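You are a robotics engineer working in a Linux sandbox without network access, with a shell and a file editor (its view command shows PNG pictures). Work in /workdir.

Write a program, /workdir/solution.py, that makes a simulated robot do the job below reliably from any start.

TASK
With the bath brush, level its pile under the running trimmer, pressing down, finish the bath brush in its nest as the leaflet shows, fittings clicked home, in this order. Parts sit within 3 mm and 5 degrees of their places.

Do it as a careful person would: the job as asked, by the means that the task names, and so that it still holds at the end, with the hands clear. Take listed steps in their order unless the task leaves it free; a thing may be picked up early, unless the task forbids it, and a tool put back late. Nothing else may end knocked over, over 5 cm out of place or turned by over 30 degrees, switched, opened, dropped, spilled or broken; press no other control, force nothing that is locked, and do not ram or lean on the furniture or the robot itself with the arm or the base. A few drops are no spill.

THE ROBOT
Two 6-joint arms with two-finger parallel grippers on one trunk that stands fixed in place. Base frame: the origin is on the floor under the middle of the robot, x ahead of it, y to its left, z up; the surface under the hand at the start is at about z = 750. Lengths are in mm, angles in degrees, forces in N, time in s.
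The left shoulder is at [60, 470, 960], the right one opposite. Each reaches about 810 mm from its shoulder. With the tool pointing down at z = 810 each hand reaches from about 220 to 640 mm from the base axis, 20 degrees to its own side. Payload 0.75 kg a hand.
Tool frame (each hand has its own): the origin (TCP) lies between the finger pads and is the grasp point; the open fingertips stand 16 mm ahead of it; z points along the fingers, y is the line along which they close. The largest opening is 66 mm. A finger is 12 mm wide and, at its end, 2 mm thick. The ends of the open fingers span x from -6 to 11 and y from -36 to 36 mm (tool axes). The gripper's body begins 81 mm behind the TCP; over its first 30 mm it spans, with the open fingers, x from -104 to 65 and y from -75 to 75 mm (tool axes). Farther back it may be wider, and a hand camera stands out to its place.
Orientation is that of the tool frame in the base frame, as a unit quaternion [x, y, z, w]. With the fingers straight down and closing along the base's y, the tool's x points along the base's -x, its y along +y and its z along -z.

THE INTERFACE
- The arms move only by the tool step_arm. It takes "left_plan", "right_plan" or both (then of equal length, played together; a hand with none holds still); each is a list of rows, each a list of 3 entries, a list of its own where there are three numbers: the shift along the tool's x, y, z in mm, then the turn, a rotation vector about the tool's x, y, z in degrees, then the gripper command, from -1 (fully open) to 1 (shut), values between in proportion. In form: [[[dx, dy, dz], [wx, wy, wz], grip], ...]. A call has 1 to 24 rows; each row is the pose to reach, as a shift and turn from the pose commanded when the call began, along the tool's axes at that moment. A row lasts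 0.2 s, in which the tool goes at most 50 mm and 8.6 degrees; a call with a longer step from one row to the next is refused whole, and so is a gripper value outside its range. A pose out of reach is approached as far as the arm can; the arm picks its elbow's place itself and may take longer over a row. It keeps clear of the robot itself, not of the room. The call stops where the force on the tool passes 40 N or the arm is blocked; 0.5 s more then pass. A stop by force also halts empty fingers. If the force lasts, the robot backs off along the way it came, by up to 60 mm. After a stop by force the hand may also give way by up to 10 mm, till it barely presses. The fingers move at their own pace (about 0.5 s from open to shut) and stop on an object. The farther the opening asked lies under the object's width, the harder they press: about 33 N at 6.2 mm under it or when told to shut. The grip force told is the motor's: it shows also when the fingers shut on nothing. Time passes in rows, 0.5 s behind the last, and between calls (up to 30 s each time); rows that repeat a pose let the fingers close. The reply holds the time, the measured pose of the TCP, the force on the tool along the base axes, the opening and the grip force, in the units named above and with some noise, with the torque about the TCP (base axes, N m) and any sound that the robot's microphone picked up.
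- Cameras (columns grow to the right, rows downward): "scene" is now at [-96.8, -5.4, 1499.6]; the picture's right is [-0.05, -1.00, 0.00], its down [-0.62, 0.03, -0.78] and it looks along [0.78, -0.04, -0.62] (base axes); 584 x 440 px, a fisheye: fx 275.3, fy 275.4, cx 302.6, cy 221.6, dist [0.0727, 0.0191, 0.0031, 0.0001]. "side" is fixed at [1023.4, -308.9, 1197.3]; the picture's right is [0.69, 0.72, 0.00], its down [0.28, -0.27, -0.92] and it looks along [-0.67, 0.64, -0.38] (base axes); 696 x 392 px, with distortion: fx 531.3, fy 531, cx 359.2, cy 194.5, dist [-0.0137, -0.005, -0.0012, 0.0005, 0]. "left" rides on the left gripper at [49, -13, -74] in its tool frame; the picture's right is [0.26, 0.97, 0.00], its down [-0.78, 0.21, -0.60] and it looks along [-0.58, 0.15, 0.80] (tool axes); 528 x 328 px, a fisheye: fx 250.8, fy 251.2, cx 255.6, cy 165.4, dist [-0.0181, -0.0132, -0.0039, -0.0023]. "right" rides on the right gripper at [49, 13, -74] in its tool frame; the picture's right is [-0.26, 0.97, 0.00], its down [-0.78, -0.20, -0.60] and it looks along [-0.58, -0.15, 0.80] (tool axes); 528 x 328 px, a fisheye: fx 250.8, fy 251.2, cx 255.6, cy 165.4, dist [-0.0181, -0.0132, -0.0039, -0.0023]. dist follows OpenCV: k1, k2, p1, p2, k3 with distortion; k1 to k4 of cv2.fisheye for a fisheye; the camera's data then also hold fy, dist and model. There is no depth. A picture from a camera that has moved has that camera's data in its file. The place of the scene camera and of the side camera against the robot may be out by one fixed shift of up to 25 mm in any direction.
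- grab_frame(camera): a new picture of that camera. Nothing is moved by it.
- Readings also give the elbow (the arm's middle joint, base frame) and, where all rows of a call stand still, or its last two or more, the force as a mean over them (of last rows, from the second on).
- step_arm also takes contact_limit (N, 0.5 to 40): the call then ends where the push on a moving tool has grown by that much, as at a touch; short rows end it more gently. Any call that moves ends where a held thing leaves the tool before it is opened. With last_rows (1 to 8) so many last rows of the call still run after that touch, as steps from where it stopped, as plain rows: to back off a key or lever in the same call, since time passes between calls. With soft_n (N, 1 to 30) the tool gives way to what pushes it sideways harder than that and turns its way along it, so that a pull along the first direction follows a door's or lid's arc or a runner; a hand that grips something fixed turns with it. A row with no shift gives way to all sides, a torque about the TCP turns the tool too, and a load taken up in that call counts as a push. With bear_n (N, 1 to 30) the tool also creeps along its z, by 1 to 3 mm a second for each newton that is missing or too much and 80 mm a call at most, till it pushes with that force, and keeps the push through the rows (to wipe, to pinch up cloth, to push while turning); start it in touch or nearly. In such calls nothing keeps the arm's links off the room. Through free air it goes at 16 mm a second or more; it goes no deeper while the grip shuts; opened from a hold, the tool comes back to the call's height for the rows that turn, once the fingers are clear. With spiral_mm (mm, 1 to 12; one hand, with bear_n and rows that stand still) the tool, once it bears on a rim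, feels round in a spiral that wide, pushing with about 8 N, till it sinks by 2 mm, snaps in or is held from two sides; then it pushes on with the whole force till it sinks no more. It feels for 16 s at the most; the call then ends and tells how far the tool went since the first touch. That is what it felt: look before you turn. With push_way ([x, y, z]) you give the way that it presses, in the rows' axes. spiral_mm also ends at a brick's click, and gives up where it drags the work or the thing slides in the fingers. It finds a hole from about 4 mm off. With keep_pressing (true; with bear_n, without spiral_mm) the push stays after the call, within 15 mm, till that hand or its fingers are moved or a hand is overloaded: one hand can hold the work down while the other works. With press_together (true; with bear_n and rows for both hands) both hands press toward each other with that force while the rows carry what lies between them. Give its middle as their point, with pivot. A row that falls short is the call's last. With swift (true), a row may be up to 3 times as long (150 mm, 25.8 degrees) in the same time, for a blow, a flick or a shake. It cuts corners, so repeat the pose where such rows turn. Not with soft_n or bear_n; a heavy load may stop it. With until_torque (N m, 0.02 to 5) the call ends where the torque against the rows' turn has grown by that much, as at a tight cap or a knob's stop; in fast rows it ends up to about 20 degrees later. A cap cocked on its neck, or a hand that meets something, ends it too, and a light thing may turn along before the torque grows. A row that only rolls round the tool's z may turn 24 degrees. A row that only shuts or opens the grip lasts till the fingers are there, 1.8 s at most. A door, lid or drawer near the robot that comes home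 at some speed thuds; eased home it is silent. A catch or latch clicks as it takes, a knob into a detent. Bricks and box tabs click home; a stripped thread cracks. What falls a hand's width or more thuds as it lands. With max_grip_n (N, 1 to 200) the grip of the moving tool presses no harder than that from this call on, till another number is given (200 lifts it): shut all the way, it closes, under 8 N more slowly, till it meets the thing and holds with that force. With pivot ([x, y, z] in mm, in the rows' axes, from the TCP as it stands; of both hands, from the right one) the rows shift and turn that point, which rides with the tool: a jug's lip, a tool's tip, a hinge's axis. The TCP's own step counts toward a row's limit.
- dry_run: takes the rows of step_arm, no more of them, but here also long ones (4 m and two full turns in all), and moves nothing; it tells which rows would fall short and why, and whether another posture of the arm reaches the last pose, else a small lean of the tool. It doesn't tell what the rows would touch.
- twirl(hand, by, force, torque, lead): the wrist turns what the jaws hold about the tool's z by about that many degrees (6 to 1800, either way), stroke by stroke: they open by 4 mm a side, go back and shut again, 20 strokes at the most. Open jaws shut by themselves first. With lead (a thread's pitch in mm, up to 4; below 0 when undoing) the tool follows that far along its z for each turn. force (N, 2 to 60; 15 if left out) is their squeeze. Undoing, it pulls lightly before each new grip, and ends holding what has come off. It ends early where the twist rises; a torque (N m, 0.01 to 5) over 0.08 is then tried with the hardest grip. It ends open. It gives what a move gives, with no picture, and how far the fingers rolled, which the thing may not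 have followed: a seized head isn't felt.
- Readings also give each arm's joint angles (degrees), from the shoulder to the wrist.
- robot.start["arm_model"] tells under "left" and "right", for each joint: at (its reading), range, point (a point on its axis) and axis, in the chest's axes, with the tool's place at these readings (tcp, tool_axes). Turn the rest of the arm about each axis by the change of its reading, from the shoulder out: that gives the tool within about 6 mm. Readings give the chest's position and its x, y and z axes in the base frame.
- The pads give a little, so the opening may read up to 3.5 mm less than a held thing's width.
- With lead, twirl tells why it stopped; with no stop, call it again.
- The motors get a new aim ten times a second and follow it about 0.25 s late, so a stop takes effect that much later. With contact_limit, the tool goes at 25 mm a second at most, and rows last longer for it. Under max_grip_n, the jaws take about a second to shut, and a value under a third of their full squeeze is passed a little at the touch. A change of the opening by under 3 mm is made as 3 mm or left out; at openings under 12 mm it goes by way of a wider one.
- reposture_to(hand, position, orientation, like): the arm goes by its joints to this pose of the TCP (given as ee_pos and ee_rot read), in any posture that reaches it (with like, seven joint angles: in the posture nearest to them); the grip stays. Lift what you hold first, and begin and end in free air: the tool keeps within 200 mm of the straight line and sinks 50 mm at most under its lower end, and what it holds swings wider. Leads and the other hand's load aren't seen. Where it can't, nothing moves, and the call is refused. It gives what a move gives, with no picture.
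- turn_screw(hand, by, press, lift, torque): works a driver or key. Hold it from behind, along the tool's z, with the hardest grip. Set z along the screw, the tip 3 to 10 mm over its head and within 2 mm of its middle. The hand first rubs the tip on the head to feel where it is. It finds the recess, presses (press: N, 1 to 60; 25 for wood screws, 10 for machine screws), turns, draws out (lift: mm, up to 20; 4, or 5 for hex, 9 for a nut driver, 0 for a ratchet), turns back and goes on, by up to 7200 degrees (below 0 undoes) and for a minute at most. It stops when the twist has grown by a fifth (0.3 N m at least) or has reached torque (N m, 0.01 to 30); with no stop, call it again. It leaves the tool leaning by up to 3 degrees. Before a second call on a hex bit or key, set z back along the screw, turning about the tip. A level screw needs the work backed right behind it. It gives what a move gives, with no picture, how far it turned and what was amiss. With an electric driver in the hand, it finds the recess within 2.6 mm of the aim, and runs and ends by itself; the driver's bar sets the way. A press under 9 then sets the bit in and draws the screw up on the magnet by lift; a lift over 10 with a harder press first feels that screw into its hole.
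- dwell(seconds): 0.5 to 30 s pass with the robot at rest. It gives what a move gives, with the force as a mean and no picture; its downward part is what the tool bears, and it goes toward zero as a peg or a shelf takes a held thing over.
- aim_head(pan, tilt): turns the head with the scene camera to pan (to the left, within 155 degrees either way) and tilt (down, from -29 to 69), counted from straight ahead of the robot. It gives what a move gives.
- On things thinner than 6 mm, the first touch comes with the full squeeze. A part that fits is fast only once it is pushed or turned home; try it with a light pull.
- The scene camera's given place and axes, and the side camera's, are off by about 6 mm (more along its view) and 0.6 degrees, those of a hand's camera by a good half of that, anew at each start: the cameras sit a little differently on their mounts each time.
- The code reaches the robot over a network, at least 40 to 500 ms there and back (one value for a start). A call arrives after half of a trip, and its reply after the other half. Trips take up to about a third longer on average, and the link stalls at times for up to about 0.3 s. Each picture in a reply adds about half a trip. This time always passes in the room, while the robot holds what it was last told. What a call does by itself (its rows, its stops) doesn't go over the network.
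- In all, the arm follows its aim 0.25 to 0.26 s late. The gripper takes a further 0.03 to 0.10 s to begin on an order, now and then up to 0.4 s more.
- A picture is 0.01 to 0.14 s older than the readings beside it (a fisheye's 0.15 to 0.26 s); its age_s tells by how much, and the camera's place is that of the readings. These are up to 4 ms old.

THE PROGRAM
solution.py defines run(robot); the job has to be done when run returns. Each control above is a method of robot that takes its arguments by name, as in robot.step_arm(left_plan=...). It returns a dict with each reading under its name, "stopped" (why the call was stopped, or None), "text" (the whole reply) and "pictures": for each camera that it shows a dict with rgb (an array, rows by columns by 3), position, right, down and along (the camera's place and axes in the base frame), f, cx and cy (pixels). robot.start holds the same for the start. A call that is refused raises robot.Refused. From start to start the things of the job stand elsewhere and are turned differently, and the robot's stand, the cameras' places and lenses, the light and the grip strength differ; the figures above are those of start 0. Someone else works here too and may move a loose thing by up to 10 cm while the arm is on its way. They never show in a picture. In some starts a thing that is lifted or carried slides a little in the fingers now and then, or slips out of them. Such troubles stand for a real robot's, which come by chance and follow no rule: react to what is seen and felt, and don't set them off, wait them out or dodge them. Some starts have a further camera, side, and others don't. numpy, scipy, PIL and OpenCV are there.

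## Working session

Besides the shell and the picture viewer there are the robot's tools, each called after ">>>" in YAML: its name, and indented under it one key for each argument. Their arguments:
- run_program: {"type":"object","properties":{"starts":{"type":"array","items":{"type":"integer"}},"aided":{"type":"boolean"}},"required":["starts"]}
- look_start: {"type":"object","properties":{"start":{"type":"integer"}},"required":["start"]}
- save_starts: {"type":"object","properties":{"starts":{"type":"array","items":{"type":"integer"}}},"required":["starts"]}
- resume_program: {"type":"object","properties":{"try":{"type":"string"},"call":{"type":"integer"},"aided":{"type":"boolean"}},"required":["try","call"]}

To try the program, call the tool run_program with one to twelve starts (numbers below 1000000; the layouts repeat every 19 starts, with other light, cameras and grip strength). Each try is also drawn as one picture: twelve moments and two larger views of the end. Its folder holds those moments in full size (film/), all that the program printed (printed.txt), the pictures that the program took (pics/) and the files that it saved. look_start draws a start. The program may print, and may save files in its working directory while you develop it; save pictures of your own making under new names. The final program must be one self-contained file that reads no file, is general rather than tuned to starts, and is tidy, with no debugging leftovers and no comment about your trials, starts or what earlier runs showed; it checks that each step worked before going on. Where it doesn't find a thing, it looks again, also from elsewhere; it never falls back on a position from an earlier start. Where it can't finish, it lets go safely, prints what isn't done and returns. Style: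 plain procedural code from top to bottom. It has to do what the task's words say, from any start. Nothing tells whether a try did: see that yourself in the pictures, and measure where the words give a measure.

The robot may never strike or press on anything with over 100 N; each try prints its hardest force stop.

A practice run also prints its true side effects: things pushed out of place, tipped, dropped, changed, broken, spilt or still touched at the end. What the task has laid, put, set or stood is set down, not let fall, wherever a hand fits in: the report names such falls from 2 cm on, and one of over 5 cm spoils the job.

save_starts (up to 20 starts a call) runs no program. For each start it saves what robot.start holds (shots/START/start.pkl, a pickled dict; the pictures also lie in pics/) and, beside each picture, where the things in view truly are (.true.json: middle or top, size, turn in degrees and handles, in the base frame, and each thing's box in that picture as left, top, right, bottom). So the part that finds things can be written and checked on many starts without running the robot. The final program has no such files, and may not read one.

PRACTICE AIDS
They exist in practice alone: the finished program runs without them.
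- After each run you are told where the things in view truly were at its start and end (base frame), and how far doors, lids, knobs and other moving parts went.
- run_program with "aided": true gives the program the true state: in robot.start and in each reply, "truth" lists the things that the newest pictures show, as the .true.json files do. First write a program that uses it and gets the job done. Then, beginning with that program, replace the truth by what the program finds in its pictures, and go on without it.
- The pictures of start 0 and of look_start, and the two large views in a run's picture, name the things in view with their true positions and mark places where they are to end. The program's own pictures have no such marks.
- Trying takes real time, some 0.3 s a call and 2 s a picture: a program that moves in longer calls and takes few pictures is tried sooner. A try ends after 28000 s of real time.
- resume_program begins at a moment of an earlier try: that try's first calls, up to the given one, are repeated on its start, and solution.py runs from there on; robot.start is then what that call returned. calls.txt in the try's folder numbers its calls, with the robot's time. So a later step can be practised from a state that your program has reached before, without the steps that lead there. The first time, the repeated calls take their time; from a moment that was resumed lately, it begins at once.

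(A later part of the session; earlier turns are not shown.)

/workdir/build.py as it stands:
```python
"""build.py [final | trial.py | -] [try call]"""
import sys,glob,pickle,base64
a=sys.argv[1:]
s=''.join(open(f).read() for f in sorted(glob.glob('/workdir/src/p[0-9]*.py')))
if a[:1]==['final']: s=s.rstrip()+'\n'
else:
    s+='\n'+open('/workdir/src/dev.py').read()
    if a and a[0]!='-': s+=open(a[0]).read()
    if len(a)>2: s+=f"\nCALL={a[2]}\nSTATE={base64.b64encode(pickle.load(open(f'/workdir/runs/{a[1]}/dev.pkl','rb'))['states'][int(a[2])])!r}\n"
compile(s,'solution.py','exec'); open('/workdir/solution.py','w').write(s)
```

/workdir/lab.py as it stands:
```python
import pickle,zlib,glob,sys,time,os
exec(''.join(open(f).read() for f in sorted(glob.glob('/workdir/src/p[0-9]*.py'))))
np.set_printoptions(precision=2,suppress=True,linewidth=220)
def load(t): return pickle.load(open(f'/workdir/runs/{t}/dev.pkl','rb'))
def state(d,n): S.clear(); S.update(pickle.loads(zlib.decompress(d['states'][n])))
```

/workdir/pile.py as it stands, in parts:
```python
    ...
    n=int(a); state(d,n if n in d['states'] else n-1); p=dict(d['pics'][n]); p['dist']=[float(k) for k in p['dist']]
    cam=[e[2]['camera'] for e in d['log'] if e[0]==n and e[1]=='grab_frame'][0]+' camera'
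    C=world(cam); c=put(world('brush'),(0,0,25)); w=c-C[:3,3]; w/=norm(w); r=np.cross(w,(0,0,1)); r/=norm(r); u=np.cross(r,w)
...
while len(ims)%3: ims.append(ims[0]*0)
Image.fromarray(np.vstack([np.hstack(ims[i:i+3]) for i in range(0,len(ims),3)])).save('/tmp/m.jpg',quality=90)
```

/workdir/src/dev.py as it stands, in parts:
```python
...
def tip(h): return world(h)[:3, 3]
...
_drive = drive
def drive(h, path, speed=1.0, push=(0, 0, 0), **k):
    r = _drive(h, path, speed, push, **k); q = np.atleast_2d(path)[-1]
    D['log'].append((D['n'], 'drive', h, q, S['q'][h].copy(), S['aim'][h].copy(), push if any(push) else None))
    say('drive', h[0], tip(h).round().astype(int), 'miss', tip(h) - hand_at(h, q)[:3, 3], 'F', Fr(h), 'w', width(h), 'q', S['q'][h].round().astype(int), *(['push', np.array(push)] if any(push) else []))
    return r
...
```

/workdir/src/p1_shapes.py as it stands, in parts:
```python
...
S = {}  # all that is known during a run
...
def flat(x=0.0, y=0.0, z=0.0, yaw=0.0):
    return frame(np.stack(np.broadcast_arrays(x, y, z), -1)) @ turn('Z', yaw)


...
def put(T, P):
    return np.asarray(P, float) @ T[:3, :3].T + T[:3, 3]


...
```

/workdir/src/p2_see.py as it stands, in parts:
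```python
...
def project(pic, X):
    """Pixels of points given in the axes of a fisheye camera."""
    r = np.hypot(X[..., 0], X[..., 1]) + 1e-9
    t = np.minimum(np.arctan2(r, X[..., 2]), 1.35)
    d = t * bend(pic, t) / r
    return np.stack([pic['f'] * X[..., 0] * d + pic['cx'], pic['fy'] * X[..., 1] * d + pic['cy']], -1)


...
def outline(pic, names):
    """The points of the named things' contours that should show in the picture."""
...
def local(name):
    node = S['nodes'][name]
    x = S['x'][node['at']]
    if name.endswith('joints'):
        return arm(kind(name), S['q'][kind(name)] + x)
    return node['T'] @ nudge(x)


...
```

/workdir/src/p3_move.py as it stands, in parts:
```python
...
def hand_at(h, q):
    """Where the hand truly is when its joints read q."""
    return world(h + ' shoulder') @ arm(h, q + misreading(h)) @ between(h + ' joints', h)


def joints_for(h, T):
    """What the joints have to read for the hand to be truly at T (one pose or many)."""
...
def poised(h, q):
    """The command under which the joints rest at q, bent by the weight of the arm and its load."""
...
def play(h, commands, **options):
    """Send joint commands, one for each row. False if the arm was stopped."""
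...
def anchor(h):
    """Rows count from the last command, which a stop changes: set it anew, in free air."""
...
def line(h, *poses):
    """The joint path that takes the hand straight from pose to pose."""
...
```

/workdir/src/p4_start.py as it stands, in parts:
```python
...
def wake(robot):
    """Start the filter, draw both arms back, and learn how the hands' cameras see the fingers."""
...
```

>>> resume_program:
  try: "020_start9"
  call: 124
  aided: true

```text
start 9: the program ran to its end; ended at 428 s after 98 calls; force stops 0; side effects: none; picture: runs/037_start9/film.png
truly, at the start (base frame, mm): bath brush middle [371.0, 226.0, 789.0], turned -91.0 degrees; work board middle [318.0, 139.0, 762.0], turned -91.0 degrees; wooden grip middle [261.0, -5.0, 771.0], turned -91.0 degrees; brass rivet middle [332.0, 44.0, 780.0], turned -91.0 degrees; brass rivet middle [331.0, -6.0, 780.0], turned -91.0 degrees; brass rivet middle [330.0, -56.0, 780.0], turned -91.0 degrees; red thumb pad middle [387.0, 43.0, 776.0], turned -91.0 degrees; steel eyelet middle [386.0, -7.0, 777.0], turned -91.0 degrees; white hanging loop middle [385.0, -57.0, 784.0], turned -91.0 degrees; rough brush middle [546.0, 281.0, 911.0], turned 60.0 degrees; rough brush middle [544.0, 280.0, 865.0], turned 10.0 degrees; rough brush middle [542.0, 279.0, 819.0], turned -40.0 degrees; fibre wad middle [483.0, -12.0, 754.0]; matted fibre clump middle [531.0, -39.0, 757.0], turned -90.0 degrees; fibre wad middle [493.0, 37.0, 754.0]; fibre wad middle [543.0, -86.0, 756.0]
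truly, at the end (base frame, mm): bath brush middle [265.0, 230.0, 789.0], turned -91.0 degrees; work board middle [318.0, 139.0, 762.0], turned -91.0 degrees; wooden grip middle [264.0, 183.0, 789.0], turned -91.0 degrees; brass rivet middle [264.0, 210.0, 786.0], turned -75.0 degrees; brass rivet middle [262.0, 184.0, 800.0], turned -120.0 degrees; brass rivet middle [330.0, -56.0, 780.0], turned -91.0 degrees; red thumb pad middle [387.0, 43.0, 776.0], turned -91.0 degrees; steel eyelet middle [386.0, -7.0, 777.0], turned -91.0 degrees; white hanging loop middle [385.0, -57.0, 784.0], turned -91.0 degrees; rough brush middle [499.0, 155.0, 773.0], turned -1.0 degrees; fibre wad middle [493.0, 37.0, 754.0]; rough brush middle [542.0, 279.0, 819.0], turned -40.0 degrees; rough brush middle [544.0, 280.0, 865.0], turned 10.0 degrees; rough brush middle [539.0, 278.0, 773.0], turned -90.0 degrees; fibre wad middle [531.0, 78.0, 755.0]; rough brush middle [546.0, 281.0, 911.0], turned 60.0 degrees
truly, parts that move: clamp screw turns from 0 (shut) to 180 (open) degrees: 180 at the start, 180 to 180 on the way, 180 at the end; sanding drum turns from 0 (shut) to 360 (open) degrees: 260016 at the start, 260016 to 517344 on the way, 517344 at the end; trimmer head slides from -6 (shut) to 10 (open) mm: -0 at the start, -0 to -0 on the way, -0 at the end
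```

```bash
cd /workdir; grep -v "drive\|jaws\|\] look" runs/037*/printed.txt | cut -c1-250
```

```text
[125 218s] > choose grip left tilt 0 [ 67.  45.  74.   2.  61. -28.] [ 55.  18. 119.   2.  42. -40.]
[135 233s] > take left grip in hand [-2.1  0.   4.  -0.6  0.1  0.2] w 23.4 TRUE [261  -5 772] yaw -91.0 tilt 0 est-true [-5.7 -0.1  0.1]
[138 239s] > carry grip in hand [-2.2 -0.   4.  -1.   0.2  0.2] TRUE [262 183 805] yaw -91.0 tilt 1 est-true [-4.5  0.7  0.2]
[142 244s] > aim grip [-0.6  0.1  4.8  0.1  0.2 -0.3] TRUE [264 183 794] yaw -91.0 tilt 1 est-true [-5.2 -1.   0.6]
[143 244s]    TEXT the left tool went since the first touch: [1.6, -0.5, -0.9]
[143 261s] > feel_in grip [ 5.   5.5  2.1  1.  -1.3 -0.5] [ 1 -2 11] TRUE [269 177 792] yaw -91.0 tilt 0 est-true [-5.  -0.5 -0.2]
[150 268s] > aim grip [ 0.2  0.6  5.2  0.1 -0.2  0.1] TRUE [264 183 795] yaw -90.0 tilt 0 est-true [-4.8 -1.7 -0.1]
[151 268s]    TEXT the left tool went since the first touch: [-4.4, 0.6, -2.3]
[151 286s] > feel_in grip [ 4.3 -0.3  0.2  1.5 -2.3 -0.5] [-1  1 11] TRUE [263 179 791] yaw -91.0 tilt 2 est-true [-4.9 -1.6 -1.1]
[155 290s] > fit_part grip clicked False [ 3.5  0.   0.2  0.6 -2.4 -0.6] TRUE [263 179 791] yaw -91.0 tilt 2 est-true [-4.4 -0.8 -1.1]
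[155 290s] > choose rivet 1 left tilt 0 [57. 41. 77.  2. 61. -8.] [ 51.  14. 125.   4.  38.  -2.]
[164 301s] > take left rivet 1 in hand [-1.1 -0.6 20.7 -0.3 -1.6 45. ] w 10.7 TRUE [332  44 780] yaw -91.0 tilt 1 est-true [-6.1 -0.6  0.2]
[167 307s] > carry rivet 1 in hand [-1.3 -0.6 20.7 -0.3 -2.  45. ] TRUE [265 206 821] yaw -76.0 tilt 5 est-true [-5.1  0.5  0.2]
[170 310s] > aim rivet 1 [ 0.5  1.3 24.3  0.1  0.3  0.1] TRUE [265 206 810] yaw -76.0 tilt 4 est-true [-4.4  0.1  0.1]
[171 310s]    TEXT the left tool went since the first touch: [-3.2, 1.4, -14.0] | stopped in row 10 (left hand): it sank and bears again, or is held from two sides; the commanded pose is now the measured one
[171 315s] > feel_in rivet 1 [ 1.9  0.7  9.3  1.4 -1.2  0.1] [0 0 2] TRUE [263 207 797] yaw -77.0 tilt 7 est-true [-3.1 -2.5 -1.9]
[172 317s] > press 12 [99.1 -0.2 35. ] [ 1 -4  8] TRUE [264 207 797] yaw -77.0 tilt 6 est-true [-3.9 -2.  -2.4]
[173 318s] > press 20 [95.  -3.5 29.8] [ 1 -4  4] TRUE [262 210 792] yaw -77.0 tilt 7 est-true [-5.2 -0.7 -2.6]
[174 320s] > press 26 [94.8 -3.3 29.3] [ 2 -5  9] TRUE [262 210 791] yaw -77.0 tilt 8 est-true [-4.9 -0.5 -2.1]
[175 321s] > press 32 [94.5 -2.8 28.9] [ 3 -7 13] TRUE [263 210 791] yaw -77.0 tilt 7 est-true [-5.4 -0.2 -2.5]
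[184 331s]    TEXT heard: snap
[184 332s] > press 12 [97.7 -0.9 33.3] [ 0 -1 13] 
[185 334s] > fit_part rivet 1 clicked True [-3.5 -1.1  3.5 -0.1  0.2 -0.5] TRUE [264 210 786] yaw -75.0 tilt 0 est-true [-5.3 -0.5  3.2]
[185 334s] > choose rivet 2 left tilt 0 [60. 50. 60.  2. 70. -5.] [ 54.  17. 120.   3.  41.   2.]
[192 342s] > take left rivet 2 in hand [-0.8 -0.6 22.4  0.4 -0.9 44.9] w 10.7 TRUE [331  -6 780] yaw -91.0 tilt 1 est-true [-6.  -0.5 -0.5]
[195 348s] > carry rivet 2 in hand [-0.9 -0.5 22.4  0.4 -0.6 44.9] TRUE [263 180 823] yaw -76.0 tilt 7 est-true [-4.2  0.5 -0.7]
[198 352s] > aim rivet 2 [ 1.1 -0.1 24.   0.1  0.  -0.3] TRUE [263 179 812] yaw -77.0 tilt 6 est-true [-4.6 -0.8 -1.3]
[199 352s]    TEXT the left tool went since the first touch: [-2.7, -0.4, -5.4]
[199 369s] > feel_in rivet 2 [ 4.7 -0.6 15.4  0.9 -1.1 -0.3] [ 5 -3  9] TRUE [262 176 809] yaw -78.0 tilt 8 est-true [-4.3 -1.4 -6.7]
[205 375s] > aim rivet 2 [ 2.   0.6 25.4  0.1  0.1  0.1] TRUE [263 178 818] yaw -77.0 tilt 8 est-true [-3.8 -0.7 -6. ]
[206 375s]    TEXT the left tool went since the first touch: [-0.3, 0.5, -3.8]
[206 393s] > feel_in rivet 2 [ 6.1  3.6 11.6  1.  -1.8 -0.8] [ 2 -4 11] TRUE [266 172 808] yaw -78.0 tilt 22 est-true [-4.   1.  -9.6]
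[213 400s] > aim rivet 2 [ 1.3 -0.5 24.5 -0.2  0.1 -0.1] TRUE [262 176 821] yaw -76.0 tilt 20 est-true [ -3.9   2.  -10. ]
[214 400s]    TEXT the left tool went since the first touch: [0.9, 0.0, -3.2]
[214 418s] > feel_in rivet 2 [ 3.7  2.9  8.3  1.3 -1.8  0.4] [ 5 -6  7] TRUE [267 173 808] yaw -77.0 tilt 33 est-true [ -5.7   2.2 -13.1]
[215 420s] > press 12 [123.3  -2.5  33.3] [ 3 -4  8] TRUE [264 178 806] yaw -80.0 tilt 47 est-true [ -7.5   3.9 -15.1]
[216 421s] > press 20 [119.   -5.4  29. ] [ 1 -4 13] TRUE [262 181 804] yaw -85.0 tilt 60 est-true [ -8.3   5.4 -17.4]
[217 423s] > press 26 [118.7  -5.6  28.8] [ 1 -3 16] TRUE [262 182 804] yaw -85.0 tilt 60 est-true [ -8.5   4.7 -17.6]
[218 424s] > press 32 [118.7  -5.6  28.7] [ 3 -6 23] TRUE [262 182 804] yaw -86.0 tilt 61 est-true [ -8.5   4.7 -17.7]
[222 428s] > fit_part RAISED Lost('the rivet 2 is not where it was')
Traceback (most recent call last):
  File "solution.py", line 1264, in run
    (globals().get('trial') or _run)(robot)
    ~~~~~~~~~~~~~~~~~~~~~~~~~~~~~~~~^^^^^^^
  File "solution.py", line 1271, in trial
    fit_part(name)
    ~~~~~~~~^^^^^^
  File "solution.py", line 1230, in g
    try: r = f(*a, **k)
             ~^^^^^^^^^
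  File "solution.py", line 1158, in fit_part
    let_go(h, parent)
    ~~~~~~^^^^^^^^^^^
  File "solution.py", line 975, in let_go
    spot(h, name)
    ~~~~^^^^^^^^^
  File "solution.py", line 922, in spot
    raise Lost(f'the {name} is not where it was')
<run_path>.Lost: the rivet 2 is not where it was

                                                                                                                                                                                                                                                          
```

```bash
cd /workdir && cat > zoom.py <<'EOF'
"""zoom.py [o] run calls... : zoom round the fingertips (o: with the state's outline after the look)"""
exec(open('lab.py').read())
from PIL import Image
ims=[]; ov=False; W=120
for a in sys.argv[1:]:
    if a=='o': ov=not ov; continue
    if a[0]=='w': W=int(a[1:]); continue
    if '_' in a: d=load(a); continue
    n=int(a); state(d,n if n in d['states'] else n-1); p=dict(d['pics'][n]); p['dist']=[float(k) for k in p['dist']]
    h=[e[2]['camera'] for e in d['log'] if e[0]==n and e[1]=='grab_frame'][0]; p['camera']=h+' camera'
    c=project(p,put(inv(local(h+' camera')),(0,0,14))); k=480/W
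    M=np.array([[k,0,240-k*c[0]],[0,k,200-k*c[1]]])
    im=cv2.warpAffine(np.array(p['rgb']),M,(480,400),flags=cv2.INTER_CUBIC); im=(255*(im/255.)**0.8).astype(np.uint8)
    if ov:
        for uv in outline(p,S['shown'])['uv']: cv2.circle(im,tuple(np.round((uv*k+M[:,2])*8).astype(int)),8,(0,255,0),-1,cv2.LINE_AA,3)
    cv2.putText(im,str(n),(5,20),0,.7,(255,255,0),2); ims.append(im)
while len(ims)%3: ims.append(ims[0]*0)
Image.fromarray(np.vstack([np.hstack(ims[i:i+3]) for i in range(0,len(ims),3)])).save('/tmp/m.jpg',quality=90)
EOF
grep "\] look" runs/037*/printed.txt | cut -c1-170 | head -24; python zoom.py 037_start9 164 167 169 195 197 o 197
```

```text
[125 218s] look l l-1.00 l+1.00 bd0.78 lt0.02 bh0.85 
[128 226s] look l l-1.00 l+0.95 bd0.83 gp0.83 r10.84 r20.90 pd1.00 et0.90 
[130 228s] look l l-1.00 l+1.00 bd0.88 gp0.88 r10.81 r20.89 pd0.12 et0.97 
[135 233s] look l l-1.00 l+1.00 bd0.87 gp0.66 r10.84 r20.84 et0.97 held [-2.1  0.   4.  -0.6  0.1  0.2]
[138 239s] look l l-1.00 l+0.73 bd0.89 bh1.00 gp0.81 r10.42 r20.81 r30.50 held [-2.2 -0.   4.  -1.   0.2  0.2]
[140 241s] look l l-1.00 l+0.62 bd0.86 bh1.00 gp0.63 r10.55 r20.70 r30.73 held [-2.1  0.1  3.9 -0.9  0.1  0.2]
[146 264s] look l l-1.00 l+1.00 bd0.91 bh1.00 gp0.82 r10.64 r20.67 r30.51 held [-2.2 -0.   3.5 -0.6 -0.7  0.1]
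[148 266s] look l l-1.00 l+0.68 bd0.88 bh0.78 gp0.67 r10.33 r20.69 r30.56 held [-2.2 -0.   3.3 -0.5 -1.1  0.1]
[155 290s] look l l-1.00 l+1.00 bd0.81 bh0.94 gp0.55 r10.70 r20.74 r30.46 et0.62 lp0.18 
[157 294s] look l l-1.00 l+0.68 bd0.87 r10.79 pd0.50 et0.96 lp0.79 
[159 296s] look l l-0.95 l+0.92 bd0.85 r10.73 r20.56 et0.92 lp0.30 
[164 301s] look l l-0.57 l+0.91 bd0.85 r10.53 et0.88 held [-1.1 -0.6 20.7 -0.3 -1.6 45. ]
[167 307s] look l l-0.75 l+0.91 bd0.79 bh0.93 gp0.91 r10.29 held [-1.3 -0.6 20.7 -0.3 -2.  45. ]
[169 309s] look l l-0.88 l+0.89 bd0.77 bh0.93 gp0.91 r10.32 held [-1.3 -0.7 20.6 -0.2 -1.7 45. ]
[179 325s] look l l-0.83 l+1.00 bd0.81 bh0.84 gp0.88 r10.71 pd1.00 
[187 337s] look l l-0.95 l+0.76 bd0.89 r20.71 pd0.96 et0.67 lp0.66 
[189 339s] look l l-1.00 l+0.69 bd0.87 r20.70 r30.54 pd1.00 lp0.54 
[192 342s] look l l-0.50 l+0.79 bd0.89 r20.55 pd1.00 lp0.74 held [-0.8 -0.6 22.4  0.4 -0.9 44.9]
[195 348s] look l l-0.67 l+1.00 bd0.80 bh0.88 gp0.53 r10.73 r20.25 held [-0.9 -0.5 22.4  0.4 -0.6 44.9]
[197 350s] look l l-0.72 l+0.94 bd0.80 bh0.88 gp0.57 r10.82 r20.38 held [-0.8 -0.4 22.3 -0.   0.2 44.9]
[202 372s] look l l-0.76 l+0.88 bd0.77 bh0.89 gp0.59 r10.72 r20.21 held [-0.7 -0.4 22.3  0.3  0.4 44.9]
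[204 373s] look l l-0.75 l+0.87 bd0.79 bh0.90 gp0.56 r10.70 r20.18 held [-0.5 -0.4 22.3  0.5  0.5 44.9]
[209 395s] look l l-0.75 l+0.81 bd0.74 bh0.73 gp0.62 r10.09 r20.27 held [-0.4 -0.2 22.5  0.4  1.1 44.9]
[211 397s] look l l-0.75 l+0.84 bd0.75 bh0.70 gp0.78 r10.05 r20.28 held [-0.3  0.1 22.6  0.1  1.2 44.9]
```

View /tmp/m.jpg

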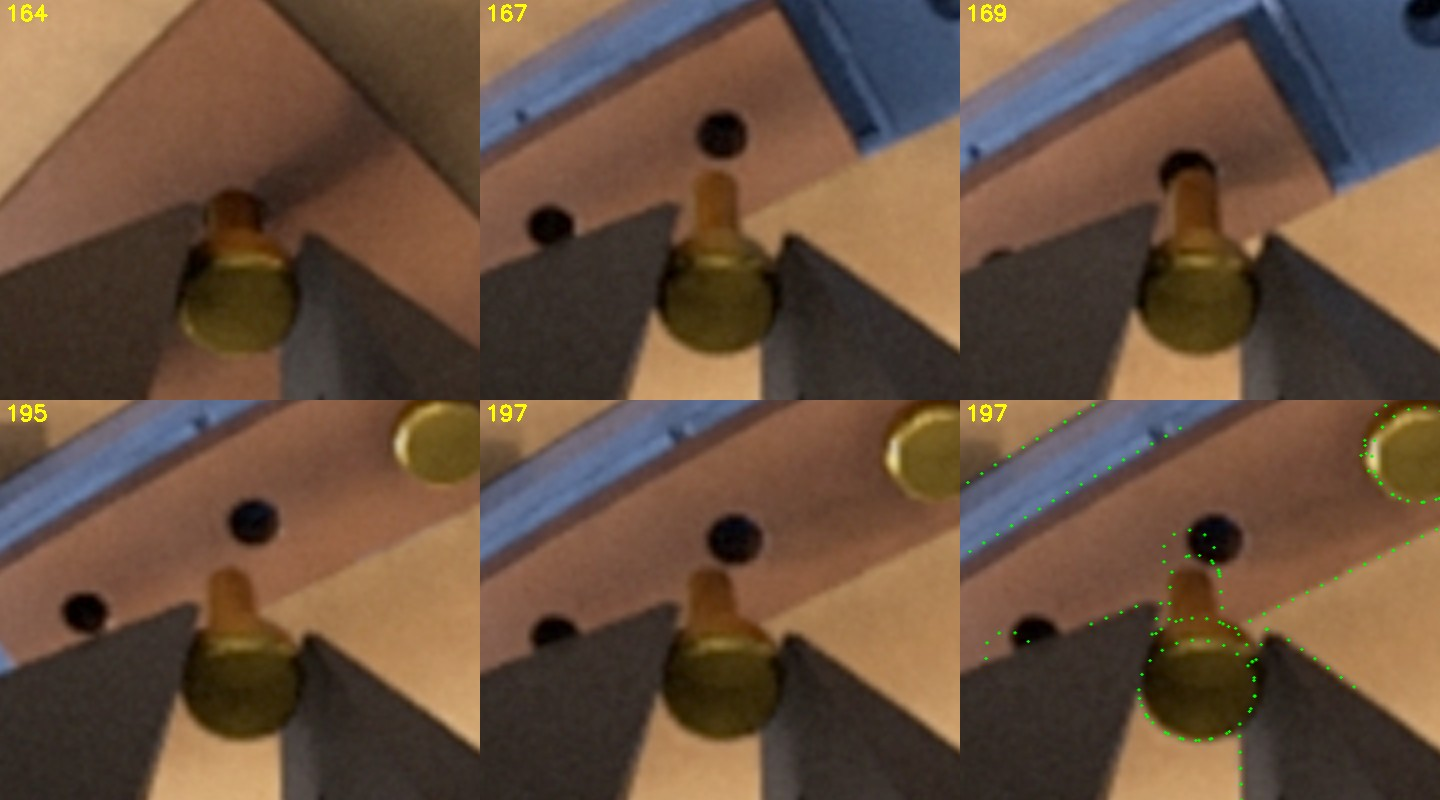

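```bash
cd /workdir
grep "drive\|jaws" runs/037*/printed.txt | cut -c1-120 | sed -n 1,48p
```

```text
[127 226s] drive l [254  -6 818] miss [-0.4 -1.3  2.4] F [-5  9  0] w 45.6 q [ 67  40  72   2  67 -28]
[129 228s] drive l [253  -6 775] miss [-1.5  0.   0.1] F [0 2 2] w 45.6 q [ 67  44  74   2  61 -28]
[131 229s] drive l [255  -8 772] miss [ 0.1 -2.5  1.9] F [-4  6  2] w 45.6 q [ 67  44  74   2  61 -28]
[132 230s] drive l [255  -7 772] miss [ 0.2 -1.7  1.8] F [ 1 -3  2] w 45.6 q [ 67  45  74   2  61 -28]
[133 232s] drive l [254  -5 771] miss [-0.4  0.7  0.3] F [ 0 -1  2] w 45.6 q [ 67  45  74   2  61 -28]
[134 233s] jaws (0,) {} 23.4 33.3 moved [0.4 0.6 0.1]
[136 235s] drive l [255  -3 790] miss [-0.9 -0.4 -2.2] F [ 1 -3 -4] w 23.4 q [ 67  43  73   2  64 -28]
[137 239s] drive l [257 185 804] miss [-2.1  0.8 -1.6] F [ 3 -7 -4] w 23.4 q [ 54  16 119   3  45 -41]
[139 241s] drive l [258 183 795] miss [-0.6 -0.6  0.1] F [-4  5  2] w 23.4 q [ 54  18 119   3  44 -41]
[141 242s] drive l [257 183 792] miss [-1.6 -0.4 -1.1] F [ 1 -1  2] w 23.4 q [ 54  18 119   3  43 -42]
[142 244s] drive l [259 184 793] miss [0.1 0.6 0.3] F [ 2 -3 -4] w 23.4 q [ 54  18 119   3  43 -42]
[144 263s] drive l [265 179 803] miss [0.4 0.3 0.7] F [ 1  0 -5] w 23.4 q [ 54  16 118   3  44 -42]
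[147 266s] drive l [258 184 793] miss [-0.4  0.1 -1.1] F [ 0 -1  3] w 23.4 q [ 54  17 120   4  43 -42]
[149 267s] drive l [257 184 791] miss [-1.2  0.3 -0.9] F [ 3 -4 -1] w 23.4 q [ 54  17 120   4  42 -43]
[150 268s] drive l [259 184 793] miss [ 0.5 -0.2  0.6] F [ 1 -3 -5] w 23.4 q [ 54  17 120   4  41 -43]
[152 288s] jaws (40,) {} 40.3 0.1 moved [-1.6  3.5 -3.9]
[153 289s] drive l [256 186 806] miss [-0.6  2.9 -2.6] F [ 0  0 -5] w 40.3 q [ 54  14 121   4  43 -41]
[156 294s] drive l [325  44 837] miss [-0.4  0.5  3.4] F [-5  9  2] w 33.3 q [57 36 75  2 67 -8]
[158 296s] drive l [325  42 794] miss [-0.7 -0.7  1.7] F [1 0 2] w 33.3 q [57 41 77  2 62 -8]
[160 297s] drive l [326  41 789] miss [-0.1 -1.3  1.1] F [-2  2  2] w 33.3 q [57 41 77  2 61 -8]
[161 298s] drive l [326  42 789] miss [ 0.1 -1.   1. ] F [ 2 -3  0] w 33.3 q [57 41 77  2 61 -8]
[162 300s] drive l [326  43 787] miss [-0.1  0.1 -1.2] F [ 2 -6  1] w 33.3 q [57 41 77  3 61 -8]
[163 301s] jaws (0,) {} 10.7 32.6 moved [0.  0.7 0.2]
[165 303s] drive l [326  44 805] miss [ 0.1 -1.  -3.8] F [ 0 -1 -5] w 10.7 q [57 40 76  3 64 -8]
[166 307s] drive l [259 207 828] miss [ 0.3  0.2 -0.5] F [ 4 -6 -3] w 10.7 q [ 50   8 125   5  43  -2]
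[168 309s] drive l [259 209 818] miss [ 0.3  1.6 -1.3] F [1 0 2] w 10.7 q [ 50   9 126   5  41  -2]
[170 310s] drive l [260 208 817] miss [ 0.9  0.3 -0.4] F [-2  6  1] w 10.7 q [ 51  10 126   4  41  -1]
[176 322s] jaws (27.5,) {} 27.5 0.1 moved [-1.3 -3.   1.3]
[177 324s] drive l [259 205 827] miss [ 3.1 -3.5  5.4] F [ 0  0 -5] w 27.5 q [ 52   7 127   4  40  -1]
[180 327s] jaws (0,) {} 0.0 25.6 moved [-0.1 -0.6  0. ]
[181 328s] drive l [259 207 805] miss [-1.   0.6 -1. ] F [ 0 -1  3] w 0.0 q [ 51  10 128   5  35  -3]
[182 330s] drive l [260 207 806] miss [ 0.2  0.5 -0.3] F [-1  3 -2] w 0.0 q [ 51  10 128   4  35  -2]
[183 331s] drive l [259 207 801] miss [-0.5  1.  -0.1] F [-1  2 11] w 0.0 q [ 51  11 128   4  34  -2] push [ 0  0 -3]
[185 334s] drive l [261 206 828] miss [ 2.1 -2.1  3.1] F [ 2 -2 -4] w 0.0 q [ 51   7 127   4  39  -1]
[186 337s] drive l [325  -9 836] miss [-0.2 -1.6  2.1] F [-6 11  0] w 33.9 q [60 46 57  2 75 -5]
[188 339s] drive l [324  -8 794] miss [-1.2 -1.   1.6] F [ 1 -2  3] w 33.9 q [60 49 60  2 70 -5]
[190 341s] drive l [325  -7 789] miss [0.1 0.  0.5] F [ 0 -2  3] w 33.9 q [60 50 60  2 69 -5]
[191 342s] jaws (0,) {} 10.7 33.3 moved [-0.3  0.6 -0.4]
[193 344s] drive l [324  -4 806] miss [-0.8  1.3 -3.7] F [ 1  0 -5] w 10.7 q [60 48 60  2 72 -5]
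[194 348s] drive l [258 181 831] miss [ 0.2  1.1 -0.8] F [ 5 -5 -3] w 10.7 q [ 54  11 120   3  45   3]
[196 350s] drive l [259 180 822] miss [ 1.1  0.1 -0.6] F [-2  5  1] w 10.7 q [ 54  13 120   3  44   3]
[198 352s] drive l [258 179 819] miss [-0.6 -0.1 -0.8] F [-4  5  1] w 10.7 q [ 54  13 119   3  45   2]
[200 371s] drive l [252 178 822] miss [-4.6  2.2 -1.2] F [ 0  0 -4] w 10.7 q [ 55  12 121   3  44   3]
[203 373s] drive l [257 179 821] miss [-1.   0.1 -0.6] F [-4  4  1] w 10.7 q [ 55  13 119   3  45   3]
[205 375s] drive l [259 178 821] miss [ 0.2 -0.9  0.7] F [-4  5  2] w 10.7 q [ 55  13 119   2  45   4]
[207 394s] drive l [259 179 817] miss [-2.6  5.2 -1.8] F [ 2 -2 -4] w 9.9 q [ 54  13 120   3  43   3]
[210 397s] drive l [259 179 822] miss [ 0.7 -0.4  0. ] F [-3  6  1] w 9.9 q [ 55  13 119   2  46   3]
[212 399s] drive l [259 178 820] miss [-0.2 -1.3 -0.1] F [-2  3  1] w 9.9 q [ 55  14 118   3  46   3]
```

```bash
cd /workdir && cat > fr.py <<'EOF'
exec(open('lab.py').read())
d=load(sys.argv[1]); prev=None
for e in d['log']:
    if e[1]=='drive' and int(sys.argv[2])<=e[0]<=int(sys.argv[3]):
        n,_,h,q,got,aim,push=e
        state(d,n-1); q0=S['q'][h]
        print(n,'want',np.clip(q-q0,-9,9).round(2),'miss',(got-q).round(2),'q-cmd',(got-aim).round(2))
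EOF
python fr.py 037_start9 126 170 | sed 's/  */ /g'
```

```text
127 want [ 1.69 6.53 -3.72 -0.08 2.46 -9. ] miss [-0.02 -0.22 -0.09 0.31 -0.01 0.09] q-cmd [-0.37 0.57 0.95 0.02 -0.09 0.37]
129 want [-0.05 4.25 0.98 -0.05 -4.89 -0.35] miss [ 0.21 -0.11 0.2 -0.15 -0.08 -0.07] q-cmd [ 0.18 0.64 0.15 -0.05 0.09 0.24]
131 want [-0.08 0.56 -0.23 0.16 -0.35 0.14] miss [ 0.08 -0.21 -0.02 0.04 -0.42 0.03] q-cmd [ 0.37 0.5 1.05 -0.22 -0.28 -0.19]
132 want [-0.08 0.21 0.02 -0.04 0.42 -0.02] miss [ 0. -0.11 -0.17 0.15 -0.07 -0.09] q-cmd [ 0.32 0.53 0.38 0.06 -0.31 -0.05]
133 want [ 0. 0.11 0.17 -0.16 0.06 0.09] miss [-0.02 -0.06 0.04 0.09 0.21 -0.08] q-cmd [-0.02 0.55 0.07 0.14 -0.06 -0.29]
136 want [-0.01 -2.15 -0.57 -0.01 2.72 0.01] miss [ 0.11 0.4 -0.31 0. 0.16 0.02] q-cmd [ 0.1 2.18 0.78 -0.07 -0.03 0.04]
137 want [-9. -9. 9. 0.74 -9. -9. ] miss [ 0.12 0.05 0.36 0.19 -0.26 -0.12] q-cmd [ 0.44 1.4 0.27 -0.05 -0.18 0.14]
139 want [-0.03 1.68 -0.38 0.21 -1.16 -0.16] miss [ 0.26 -0. -0.02 -0.27 -0.01 0.36] q-cmd [ 0.29 0.18 1.03 -0.46 -0. 0.59]
141 want [-0.03 0.25 0.1 0.17 -0.52 -0.21] miss [ 0.21 0.17 0.02 0.11 -0.02 0.09] q-cmd [ 0.24 0.35 0.01 -0.19 -0.02 0.47]
142 want [-0.21 -0.17 -0.02 -0.11 0.02 -0.09] miss [ 0.04 -0.06 0.01 -0.24 0.13 -0.14] q-cmd [ 0.39 1.37 0.53 -0.21 -0. 0.27]
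144 want [-0.01 -1.71 -0.4 -0.06 2.11 0.07] miss [-0.1 -0.1 -0. 0.02 0.08 0.11] q-cmd [-0.06 1.31 1.05 -0.02 -0.16 -0.03]
147 want [ 0.24 0.81 1.03 0.61 -0.88 -0.12] miss [ 0.07 0.18 -0.01 -0.08 -0.03 0.17] q-cmd [-0.2 0.39 -0.01 -0.42 -0.02 0.53]
149 want [ 0.1 -0.04 0.29 0.14 -0.89 -0.07] miss [ 0.09 0.13 0.04 0.09 0.07 -0.23] q-cmd [-0.15 1.01 0.03 -0.29 0.07 0.19]
150 want [-0.09 -0.13 -0.04 -0.09 -0.08 0.24] miss [-0.06 -0.14 0.06 0.01 -0.14 -0. ] q-cmd [ 0.36 1.34 0.58 -0.04 -0.11 -0.15]
153 want [-0.01 -3.68 -0.85 -0.21 4.53 0.26] miss [-0.11 0.57 -0.24 -0.23 0.78 1.31] q-cmd [-0.03 1.96 0.82 -0.29 0.53 1.16]
156 want [ 3.24 9. -9. -1.46 9. 9. ] miss [ 0.1 -0.55 0.3 -0.23 0.04 0.24] q-cmd [-0.14 0.07 1.41 -0.17 -0.17 0.06]
158 want [ 0.06 4.31 1.38 -0. -5.5 -0.03] miss [ 0.1 -0.1 -0.18 0.02 0.3 0.06] q-cmd [-0.11 0.39 -0.04 -0.14 0.38 0.21]
160 want [-0.03 0.62 0.01 -0.06 -0.63 -0.09] miss [ 0.09 0.01 -0.26 -0. 0.15 -0.22] q-cmd [ 0.24 0.46 0.32 -0.01 0.35 0.17]
161 want [-0.09 -0.01 0.26 0. -0.15 0.22] miss [ 0.09 0.02 -0.25 -0.11 0.17 0.24] q-cmd [ 0.56 1.07 -0.19 -0.27 0.41 0.06]
162 want [-0.09 -0.01 0.25 0.11 -0.17 -0.23] miss [-0.15 0.02 0.23 0.43 -0.36 -0.38] q-cmd [ 0.35 1.07 0.22 0.12 -0.07 0.02]
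165 want [-0.01 -2.08 -0.79 -0.02 2.87 0.04] miss [ 0.07 0.72 -0.55 -0.07 0.14 -0.03] q-cmd [ 0.2 2.36 0.55 -0.11 0.06 0.01]
166 want [-6.44 -9. 9. 2.63 -9. 5.88] miss [-0.15 0.09 0.01 0.2 -0.07 0.04] q-cmd [ 0.29 1.26 -0.06 0. 0.15 -0.18]
168 want [ 0.31 1.21 0.51 -0.32 -1.9 0.12] miss [-0.14 0.23 -0. -0.17 0.13 -0.05] q-cmd [-0.38 0.24 -0.07 -0. 0.33 -0.25]
170 want [ 0.46 0.19 -0.13 -0.35 -0.25 0.67] miss [ 0.01 0.19 -0.19 -0.38 0.14 0.39] q-cmd [-0.29 0.29 0.78 -0.28 0.4 0.17]
```

```bash
cd /workdir && cat > x9.py <<'EOF'
def see_fingers(h): anchor(h)
def trial(robot):
    wake(robot); h='left'; rng=np.random.default_rng(1)
    for q0 in ([54,8,120,3,52,0.],[60,38,62,2,80,-5.]):
        q0=np.array(q0); drive(h,[q0],learn=.3); T0=hand_at(h,q0)
        for mode in (0,1,2):
            out=[]
            for k in range(7):
                T=flat(*rng.normal(size=3)*1.0)@T0; q=joints_for(h,T)
                if mode==0: _drive(h,line(h,T),0.3)
                else:
                    A=np.array([.34,.72*(q-poised(h,q))[1],.52,.2,.2,.3])
                    amp=[1.9,-1.75,1.6,-1.45,1.3,-1.15,1,-.85,.6,0] if mode==1 else np.repeat([1.5,-1.35,1.2,-1.05,.9,-.7,0],2)[:-1]
                    play(h,[poised(h,q)+A*a for a in amp])
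                out.append(np.r_[tip(h)-T[:3,3],S['q'][h]-q])
            out=np.array(out); print(mode,'mean',out.mean(0).round(2).tolist(),'sd',out.std(0).round(2).tolist())
EOF
python build.py x9.py
```

```text
(no output)
```

>>> run_program:
  starts: [9,2]
  aided: true

```text
start 9: the program ran to its end; ended at 75 s after 46 calls; force stops 0; side effects: none; picture: runs/038_start9/film.png
truly, at the start (base frame, mm): bath brush middle [371.0, 226.0, 789.0], turned -91.0 degrees; work board middle [318.0, 139.0, 762.0], turned -91.0 degrees; wooden grip middle [261.0, -5.0, 771.0], turned -91.0 degrees; brass rivet middle [332.0, 44.0, 780.0], turned -91.0 degrees; brass rivet middle [331.0, -6.0, 780.0], turned -91.0 degrees; brass rivet middle [330.0, -56.0, 780.0], turned -91.0 degrees; red thumb pad middle [387.0, 43.0, 776.0], turned -91.0 degrees; steel eyelet middle [386.0, -7.0, 777.0], turned -91.0 degrees; white hanging loop middle [385.0, -57.0, 784.0], turned -91.0 degrees; rough brush middle [546.0, 281.0, 911.0], turned 60.0 degrees; rough brush middle [544.0, 280.0, 865.0], turned 10.0 degrees; rough brush middle [542.0, 279.0, 819.0], turned -40.0 degrees; fibre wad middle [483.0, -12.0, 754.0]; matted fibre clump middle [531.0, -39.0, 757.0], turned -90.0 degrees; fibre wad middle [493.0, 37.0, 754.0]; fibre wad middle [543.0, -86.0, 756.0]
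truly, at the end (base frame, mm): bath brush middle [371.0, 226.0, 789.0], turned -91.0 degrees; work board middle [318.0, 139.0, 762.0], turned -91.0 degrees; wooden grip middle [261.0, -5.0, 771.0], turned -91.0 degrees; brass rivet middle [332.0, 44.0, 780.0], turned -91.0 degrees; brass rivet middle [331.0, -6.0, 780.0], turned -91.0 degrees; brass rivet middle [330.0, -56.0, 780.0], turned -91.0 degrees; red thumb pad middle [387.0, 43.0, 776.0], turned -91.0 degrees; steel eyelet middle [386.0, -7.0, 777.0], turned -91.0 degrees; white hanging loop middle [385.0, -57.0, 784.0], turned -91.0 degrees; fibre wad middle [483.0, -12.0, 754.0]; fibre wad middle [493.0, 37.0, 754.0]; rough brush middle [499.0, 155.0, 773.0], turned -1.0 degrees; matted fibre clump middle [530.0, 17.0, 761.0], turned -90.0 degrees; fibre wad middle [531.0, 78.0, 755.0]; matted fibre clump middle [531.0, -39.0, 757.0], turned -90.0 degrees; matted fibre clump middle [551.0, 9.0, 763.0], turned -90.0 degrees

start 2: the program ran to its end; ended at 108 s after 46 calls; force stops 0; side effects: none; picture: runs/038_start2/film.png
truly, at the start (base frame, mm): bath brush middle [417.0, 127.0, 789.0], turned -91.0 degrees; work board middle [363.0, 40.0, 762.0], turned -91.0 degrees; wooden grip middle [304.0, -104.0, 771.0], turned -91.0 degrees; brass rivet middle [375.0, -55.0, 780.0], turned -91.0 degrees; brass rivet middle [374.0, -105.0, 780.0], turned -91.0 degrees; brass rivet middle [373.0, -155.0, 780.0], turned -91.0 degrees; red thumb pad middle [430.0, -57.0, 776.0], turned -91.0 degrees; steel eyelet middle [429.0, -106.0, 777.0], turned -91.0 degrees; white hanging loop middle [428.0, -157.0, 784.0], turned -91.0 degrees; rough brush middle [596.0, 181.0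, 911.0], turned 60.0 degrees; rough brush middle [594.0, 180.0, 865.0], turned 10.0 degrees; rough brush middle [592.0, 179.0, 819.0], turned -40.0 degrees; rough brush middle [575.0, 57.0, 773.0], turned 8.0 degrees; rough brush middle [589.0, 178.0, 773.0], turned -90.0 degrees; fibre wad middle [543.0, -63.0, 754.0]; fibre wad middle [581.0, -22.0, 755.0]
truly, at the end (base frame, mm): bath brush middle [417.0, 127.0, 789.0], turned -91.0 degrees; work board middle [363.0, 40.0, 762.0], turned -91.0 degrees; wooden grip middle [304.0, -104.0, 771.0], turned -91.0 degrees; brass rivet middle [375.0, -55.0, 780.0], turned -91.0 degrees; brass rivet middle [374.0, -105.0, 780.0], turned -91.0 degrees; brass rivet middle [373.0, -155.0, 780.0], turned -91.0 degrees; red thumb pad middle [430.0, -57.0, 776.0], turned -91.0 degrees; steel eyelet middle [429.0, -106.0, 777.0], turned -91.0 degrees; white hanging loop middle [428.0, -157.0, 784.0], turned -91.0 degrees; fibre wad middle [543.0, -63.0, 754.0]; fibre wad middle [533.0, -112.0, 754.0]; rough brush middle [575.0, 57.0, 773.0], turned 8.0 degrees; fibre wad middle [581.0, -22.0, 755.0]; matted fibre clump middle [580.0, -83.0, 761.0], turned -90.0 degrees; rough brush middle [594.0, 180.0, 865.0], turned 10.0 degrees; rough brush middle [596.0, 181.0, 911.0], turned 60.0 degrees
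```

```bash
cd /workdir; cat runs/038*/printed.txt | cut -c1-200
```

```text
[3 4s] drive l [247 196 851] miss [-0.9  0.1 -0.2] F [ 4 -4 -2] w 66.1 q [ 54   8 120   3  52   0]
0 mean [0.19, 0.14, -0.42, 0.04, 0.07, -0.01, -0.15, -0.03, -0.05] sd [0.59, 0.56, 0.81, 0.15, 0.13, 0.14, 0.2, 0.12, 0.25]
1 mean [-0.53, 0.91, -0.88, -0.02, 0.11, 0.06, -0.0, 0.12, -0.14] sd [0.6, 0.44, 0.6, 0.1, 0.13, 0.06, 0.1, 0.11, 0.07]
2 mean [0.35, 0.54, -0.62, -0.06, 0.04, 0.1, -0.08, -0.14, -0.03] sd [0.22, 0.84, 0.37, 0.04, 0.07, 0.12, 0.11, 0.21, 0.12]
[25 58s] drive l [316  14 897] miss [ 0.8 -0.1  2.4] F [-6 10 -2] w 66.1 q [60 38 62  2 80 -5]
0 mean [-0.17, 0.22, -0.81, -0.0, 0.11, -0.04, 0.01, 0.09, -0.02] sd [0.55, 0.46, 1.35, 0.06, 0.09, 0.22, 0.07, 0.18, 0.06]
1 mean [-0.72, 0.93, -3.19, 0.02, 0.31, 0.08, 0.0, 0.11, 0.06] sd [0.32, 0.76, 0.82, 0.04, 0.12, 0.09, 0.07, 0.18, 0.12]
2 mean [0.35, -0.5, -1.3, -0.0, 0.18, -0.07, -0.01, -0.14, 0.05] sd [0.34, 0.76, 0.72, 0.07, 0.07, 0.15, 0.08, 0.1, 0.11]
                                                                                                                                                                                                        
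[3 4s] drive l [248 196 849] miss [-0.2  0.1 -1.5] F [ 0 -1  4] w 65.9 q [ 54   8 120   3  52   0]
0 mean [-0.49, -0.02, -0.43, 0.09, 0.02, 0.08, -0.04, -0.09, 0.11] sd [0.5, 0.74, 0.52, 0.08, 0.09, 0.14, 0.18, 0.15, 0.23]
1 mean [-1.08, -0.22, 0.17, 0.19, -0.1, 0.09, -0.04, -0.01, 0.22] sd [1.19, 1.05, 0.45, 0.21, 0.06, 0.11, 0.12, 0.2, 0.15]
2 mean [0.32, 0.01, 0.35, -0.01, -0.11, 0.06, -0.07, -0.11, 0.02] sd [0.41, 0.74, 0.66, 0.08, 0.14, 0.17, 0.07, 0.12, 0.11]
[25 54s]    TEXT left hand out of reach, approached as far as the arm can: row 8 (row 8: the arm would meet the other arm; short by 7.0 mm and 1.0 degrees)
[25 56s] drive l [327  42 889] miss [11.7 27.8 -5.1] F [-9 24 -4] w 65.9 q [57 35 68  2 78 -4]
[26 56s]    TEXT left hand out of reach, approached as far as the arm can: row 1 (row 1: the arm would meet the other arm; short by 13.0 mm and 2.0 degrees)
[27 57s]    TEXT left hand out of reach, approached as far as the arm can: row 1 (row 1: the arm would meet the other arm; short by 17.0 mm and 2.0 degrees)
[28 58s]    TEXT left hand out of reach, approached as far as the arm can: row 1 (row 1: the arm would meet the other arm; short by 16.0 mm and 2.0 degrees)
[29 59s]    TEXT left hand out of reach, approached as far as the arm can: row 1 (row 1: the arm would meet the other arm; short by 16.0 mm and 2.0 degrees)
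[30 60s]    TEXT left hand out of reach, approached as far as the arm can: row 1 (row 1: the arm would meet the other arm; short by 16.0 mm and 2.0 degrees)
[31 61s]    TEXT left hand out of reach, approached as far as the arm can: row 1 (row 1: the arm would meet the other arm; short by 16.0 mm and 2.0 degrees)
[32 62s]    TEXT left hand out of reach, approached as far as the arm can: row 1 (row 1: the arm would meet the other arm; short by 15.0 mm and 2.0 degrees)
0 mean [12.42, 26.51, -4.51, -2.55, -2.41, 5.18, -0.44, -1.43, 1.33] sd [0.57, 0.69, 0.85, 0.07, 0.22, 0.33, 0.03, 0.22, 0.06]
[33 63s]    TEXT left hand out of reach, approached as far as the arm can: row 1 (row 1: the arm would meet the other arm; short by 33.0 mm and 4.0 degrees)
[34 64s]    TEXT left hand out of reach, approached as far as the arm can: row 1 (row 1: the arm would meet the other arm; short by 34.0 mm and 4.0 degrees)
[35 64s]    TEXT left hand out of reach, approached as far as the arm can: row 1 (row 1: the arm would meet the other arm; short by 34.0 mm and 4.0 degrees)
[36 65s]    TEXT left hand out of reach, approached as far as the arm can: row 1 (row 1: the arm would meet the other arm; short by 33.0 mm and 4.0 degrees)
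[37 66s]    TEXT left hand out of reach, approached as far as the arm can: row 1 (row 1: the arm would meet the other arm; short by 33.0 mm and 4.0 degrees)
[38 67s]    TEXT left hand out of reach, approached as far as the arm can: row 1 (row 1: the arm would meet the other arm; short by 34.0 mm and 4.0 degrees)
[39 68s]    TEXT left hand out of reach, approached as far as the arm can: row 1 (row 1: the arm would meet the other arm; short by 34.0 mm and 4.0 degrees)
1 mean [12.49, 25.53, -4.71, -2.49, -2.34, 5.09, -0.46, -1.58, 1.39] sd [0.51, 0.49, 1.15, 0.05, 0.12, 0.31, 0.0, 0.24, 0.08]
[40 69s]    TEXT left hand out of reach, approached as far as the arm can: row 1 (row 1: the arm would meet the other arm; short by 34.0 mm and 4.0 degrees)
[41 70s]    TEXT left hand out of reach, approached as far as the arm can: row 1 (row 1: the arm would meet the other arm; short by 33.0 mm and 4.0 degrees)
[42 71s]    TEXT left hand out of reach, approached as far as the arm can: row 1 (row 1: the arm would meet the other arm; short by 35.0 mm and 4.0 degrees)
[43 72s]    TEXT left hand out of reach, approached as far as the arm can: row 1 (row 1: the arm would meet the other arm; short by 33.0 mm and 4.0 degrees)
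[44 72s]    TEXT left hand out of reach, approached as far as the arm can: row 1 (row 1: the arm would meet the other arm; short by 33.0 mm and 4.0 degrees)
[45 73s]    TEXT left hand out of reach, approached as far as the arm can: row 1 (row 1: the arm would meet the other arm; short by 33.0 mm and 4.0 degrees)
[46 74s]    TEXT left hand out of reach, approached as far as the arm can: row 1 (row 1: the arm would meet the other arm; short by 30.0 mm and 4.0 degrees)
2 mean [12.32, 25.56, -4.09, -2.5, -2.46, 5.18, -0.37, -1.61, 1.23] sd [0.63, 1.27, 1.07, 0.08, 0.3, 0.5, 0.0, 0.25, 0.09]
                                                                                                                                                                                                        
```

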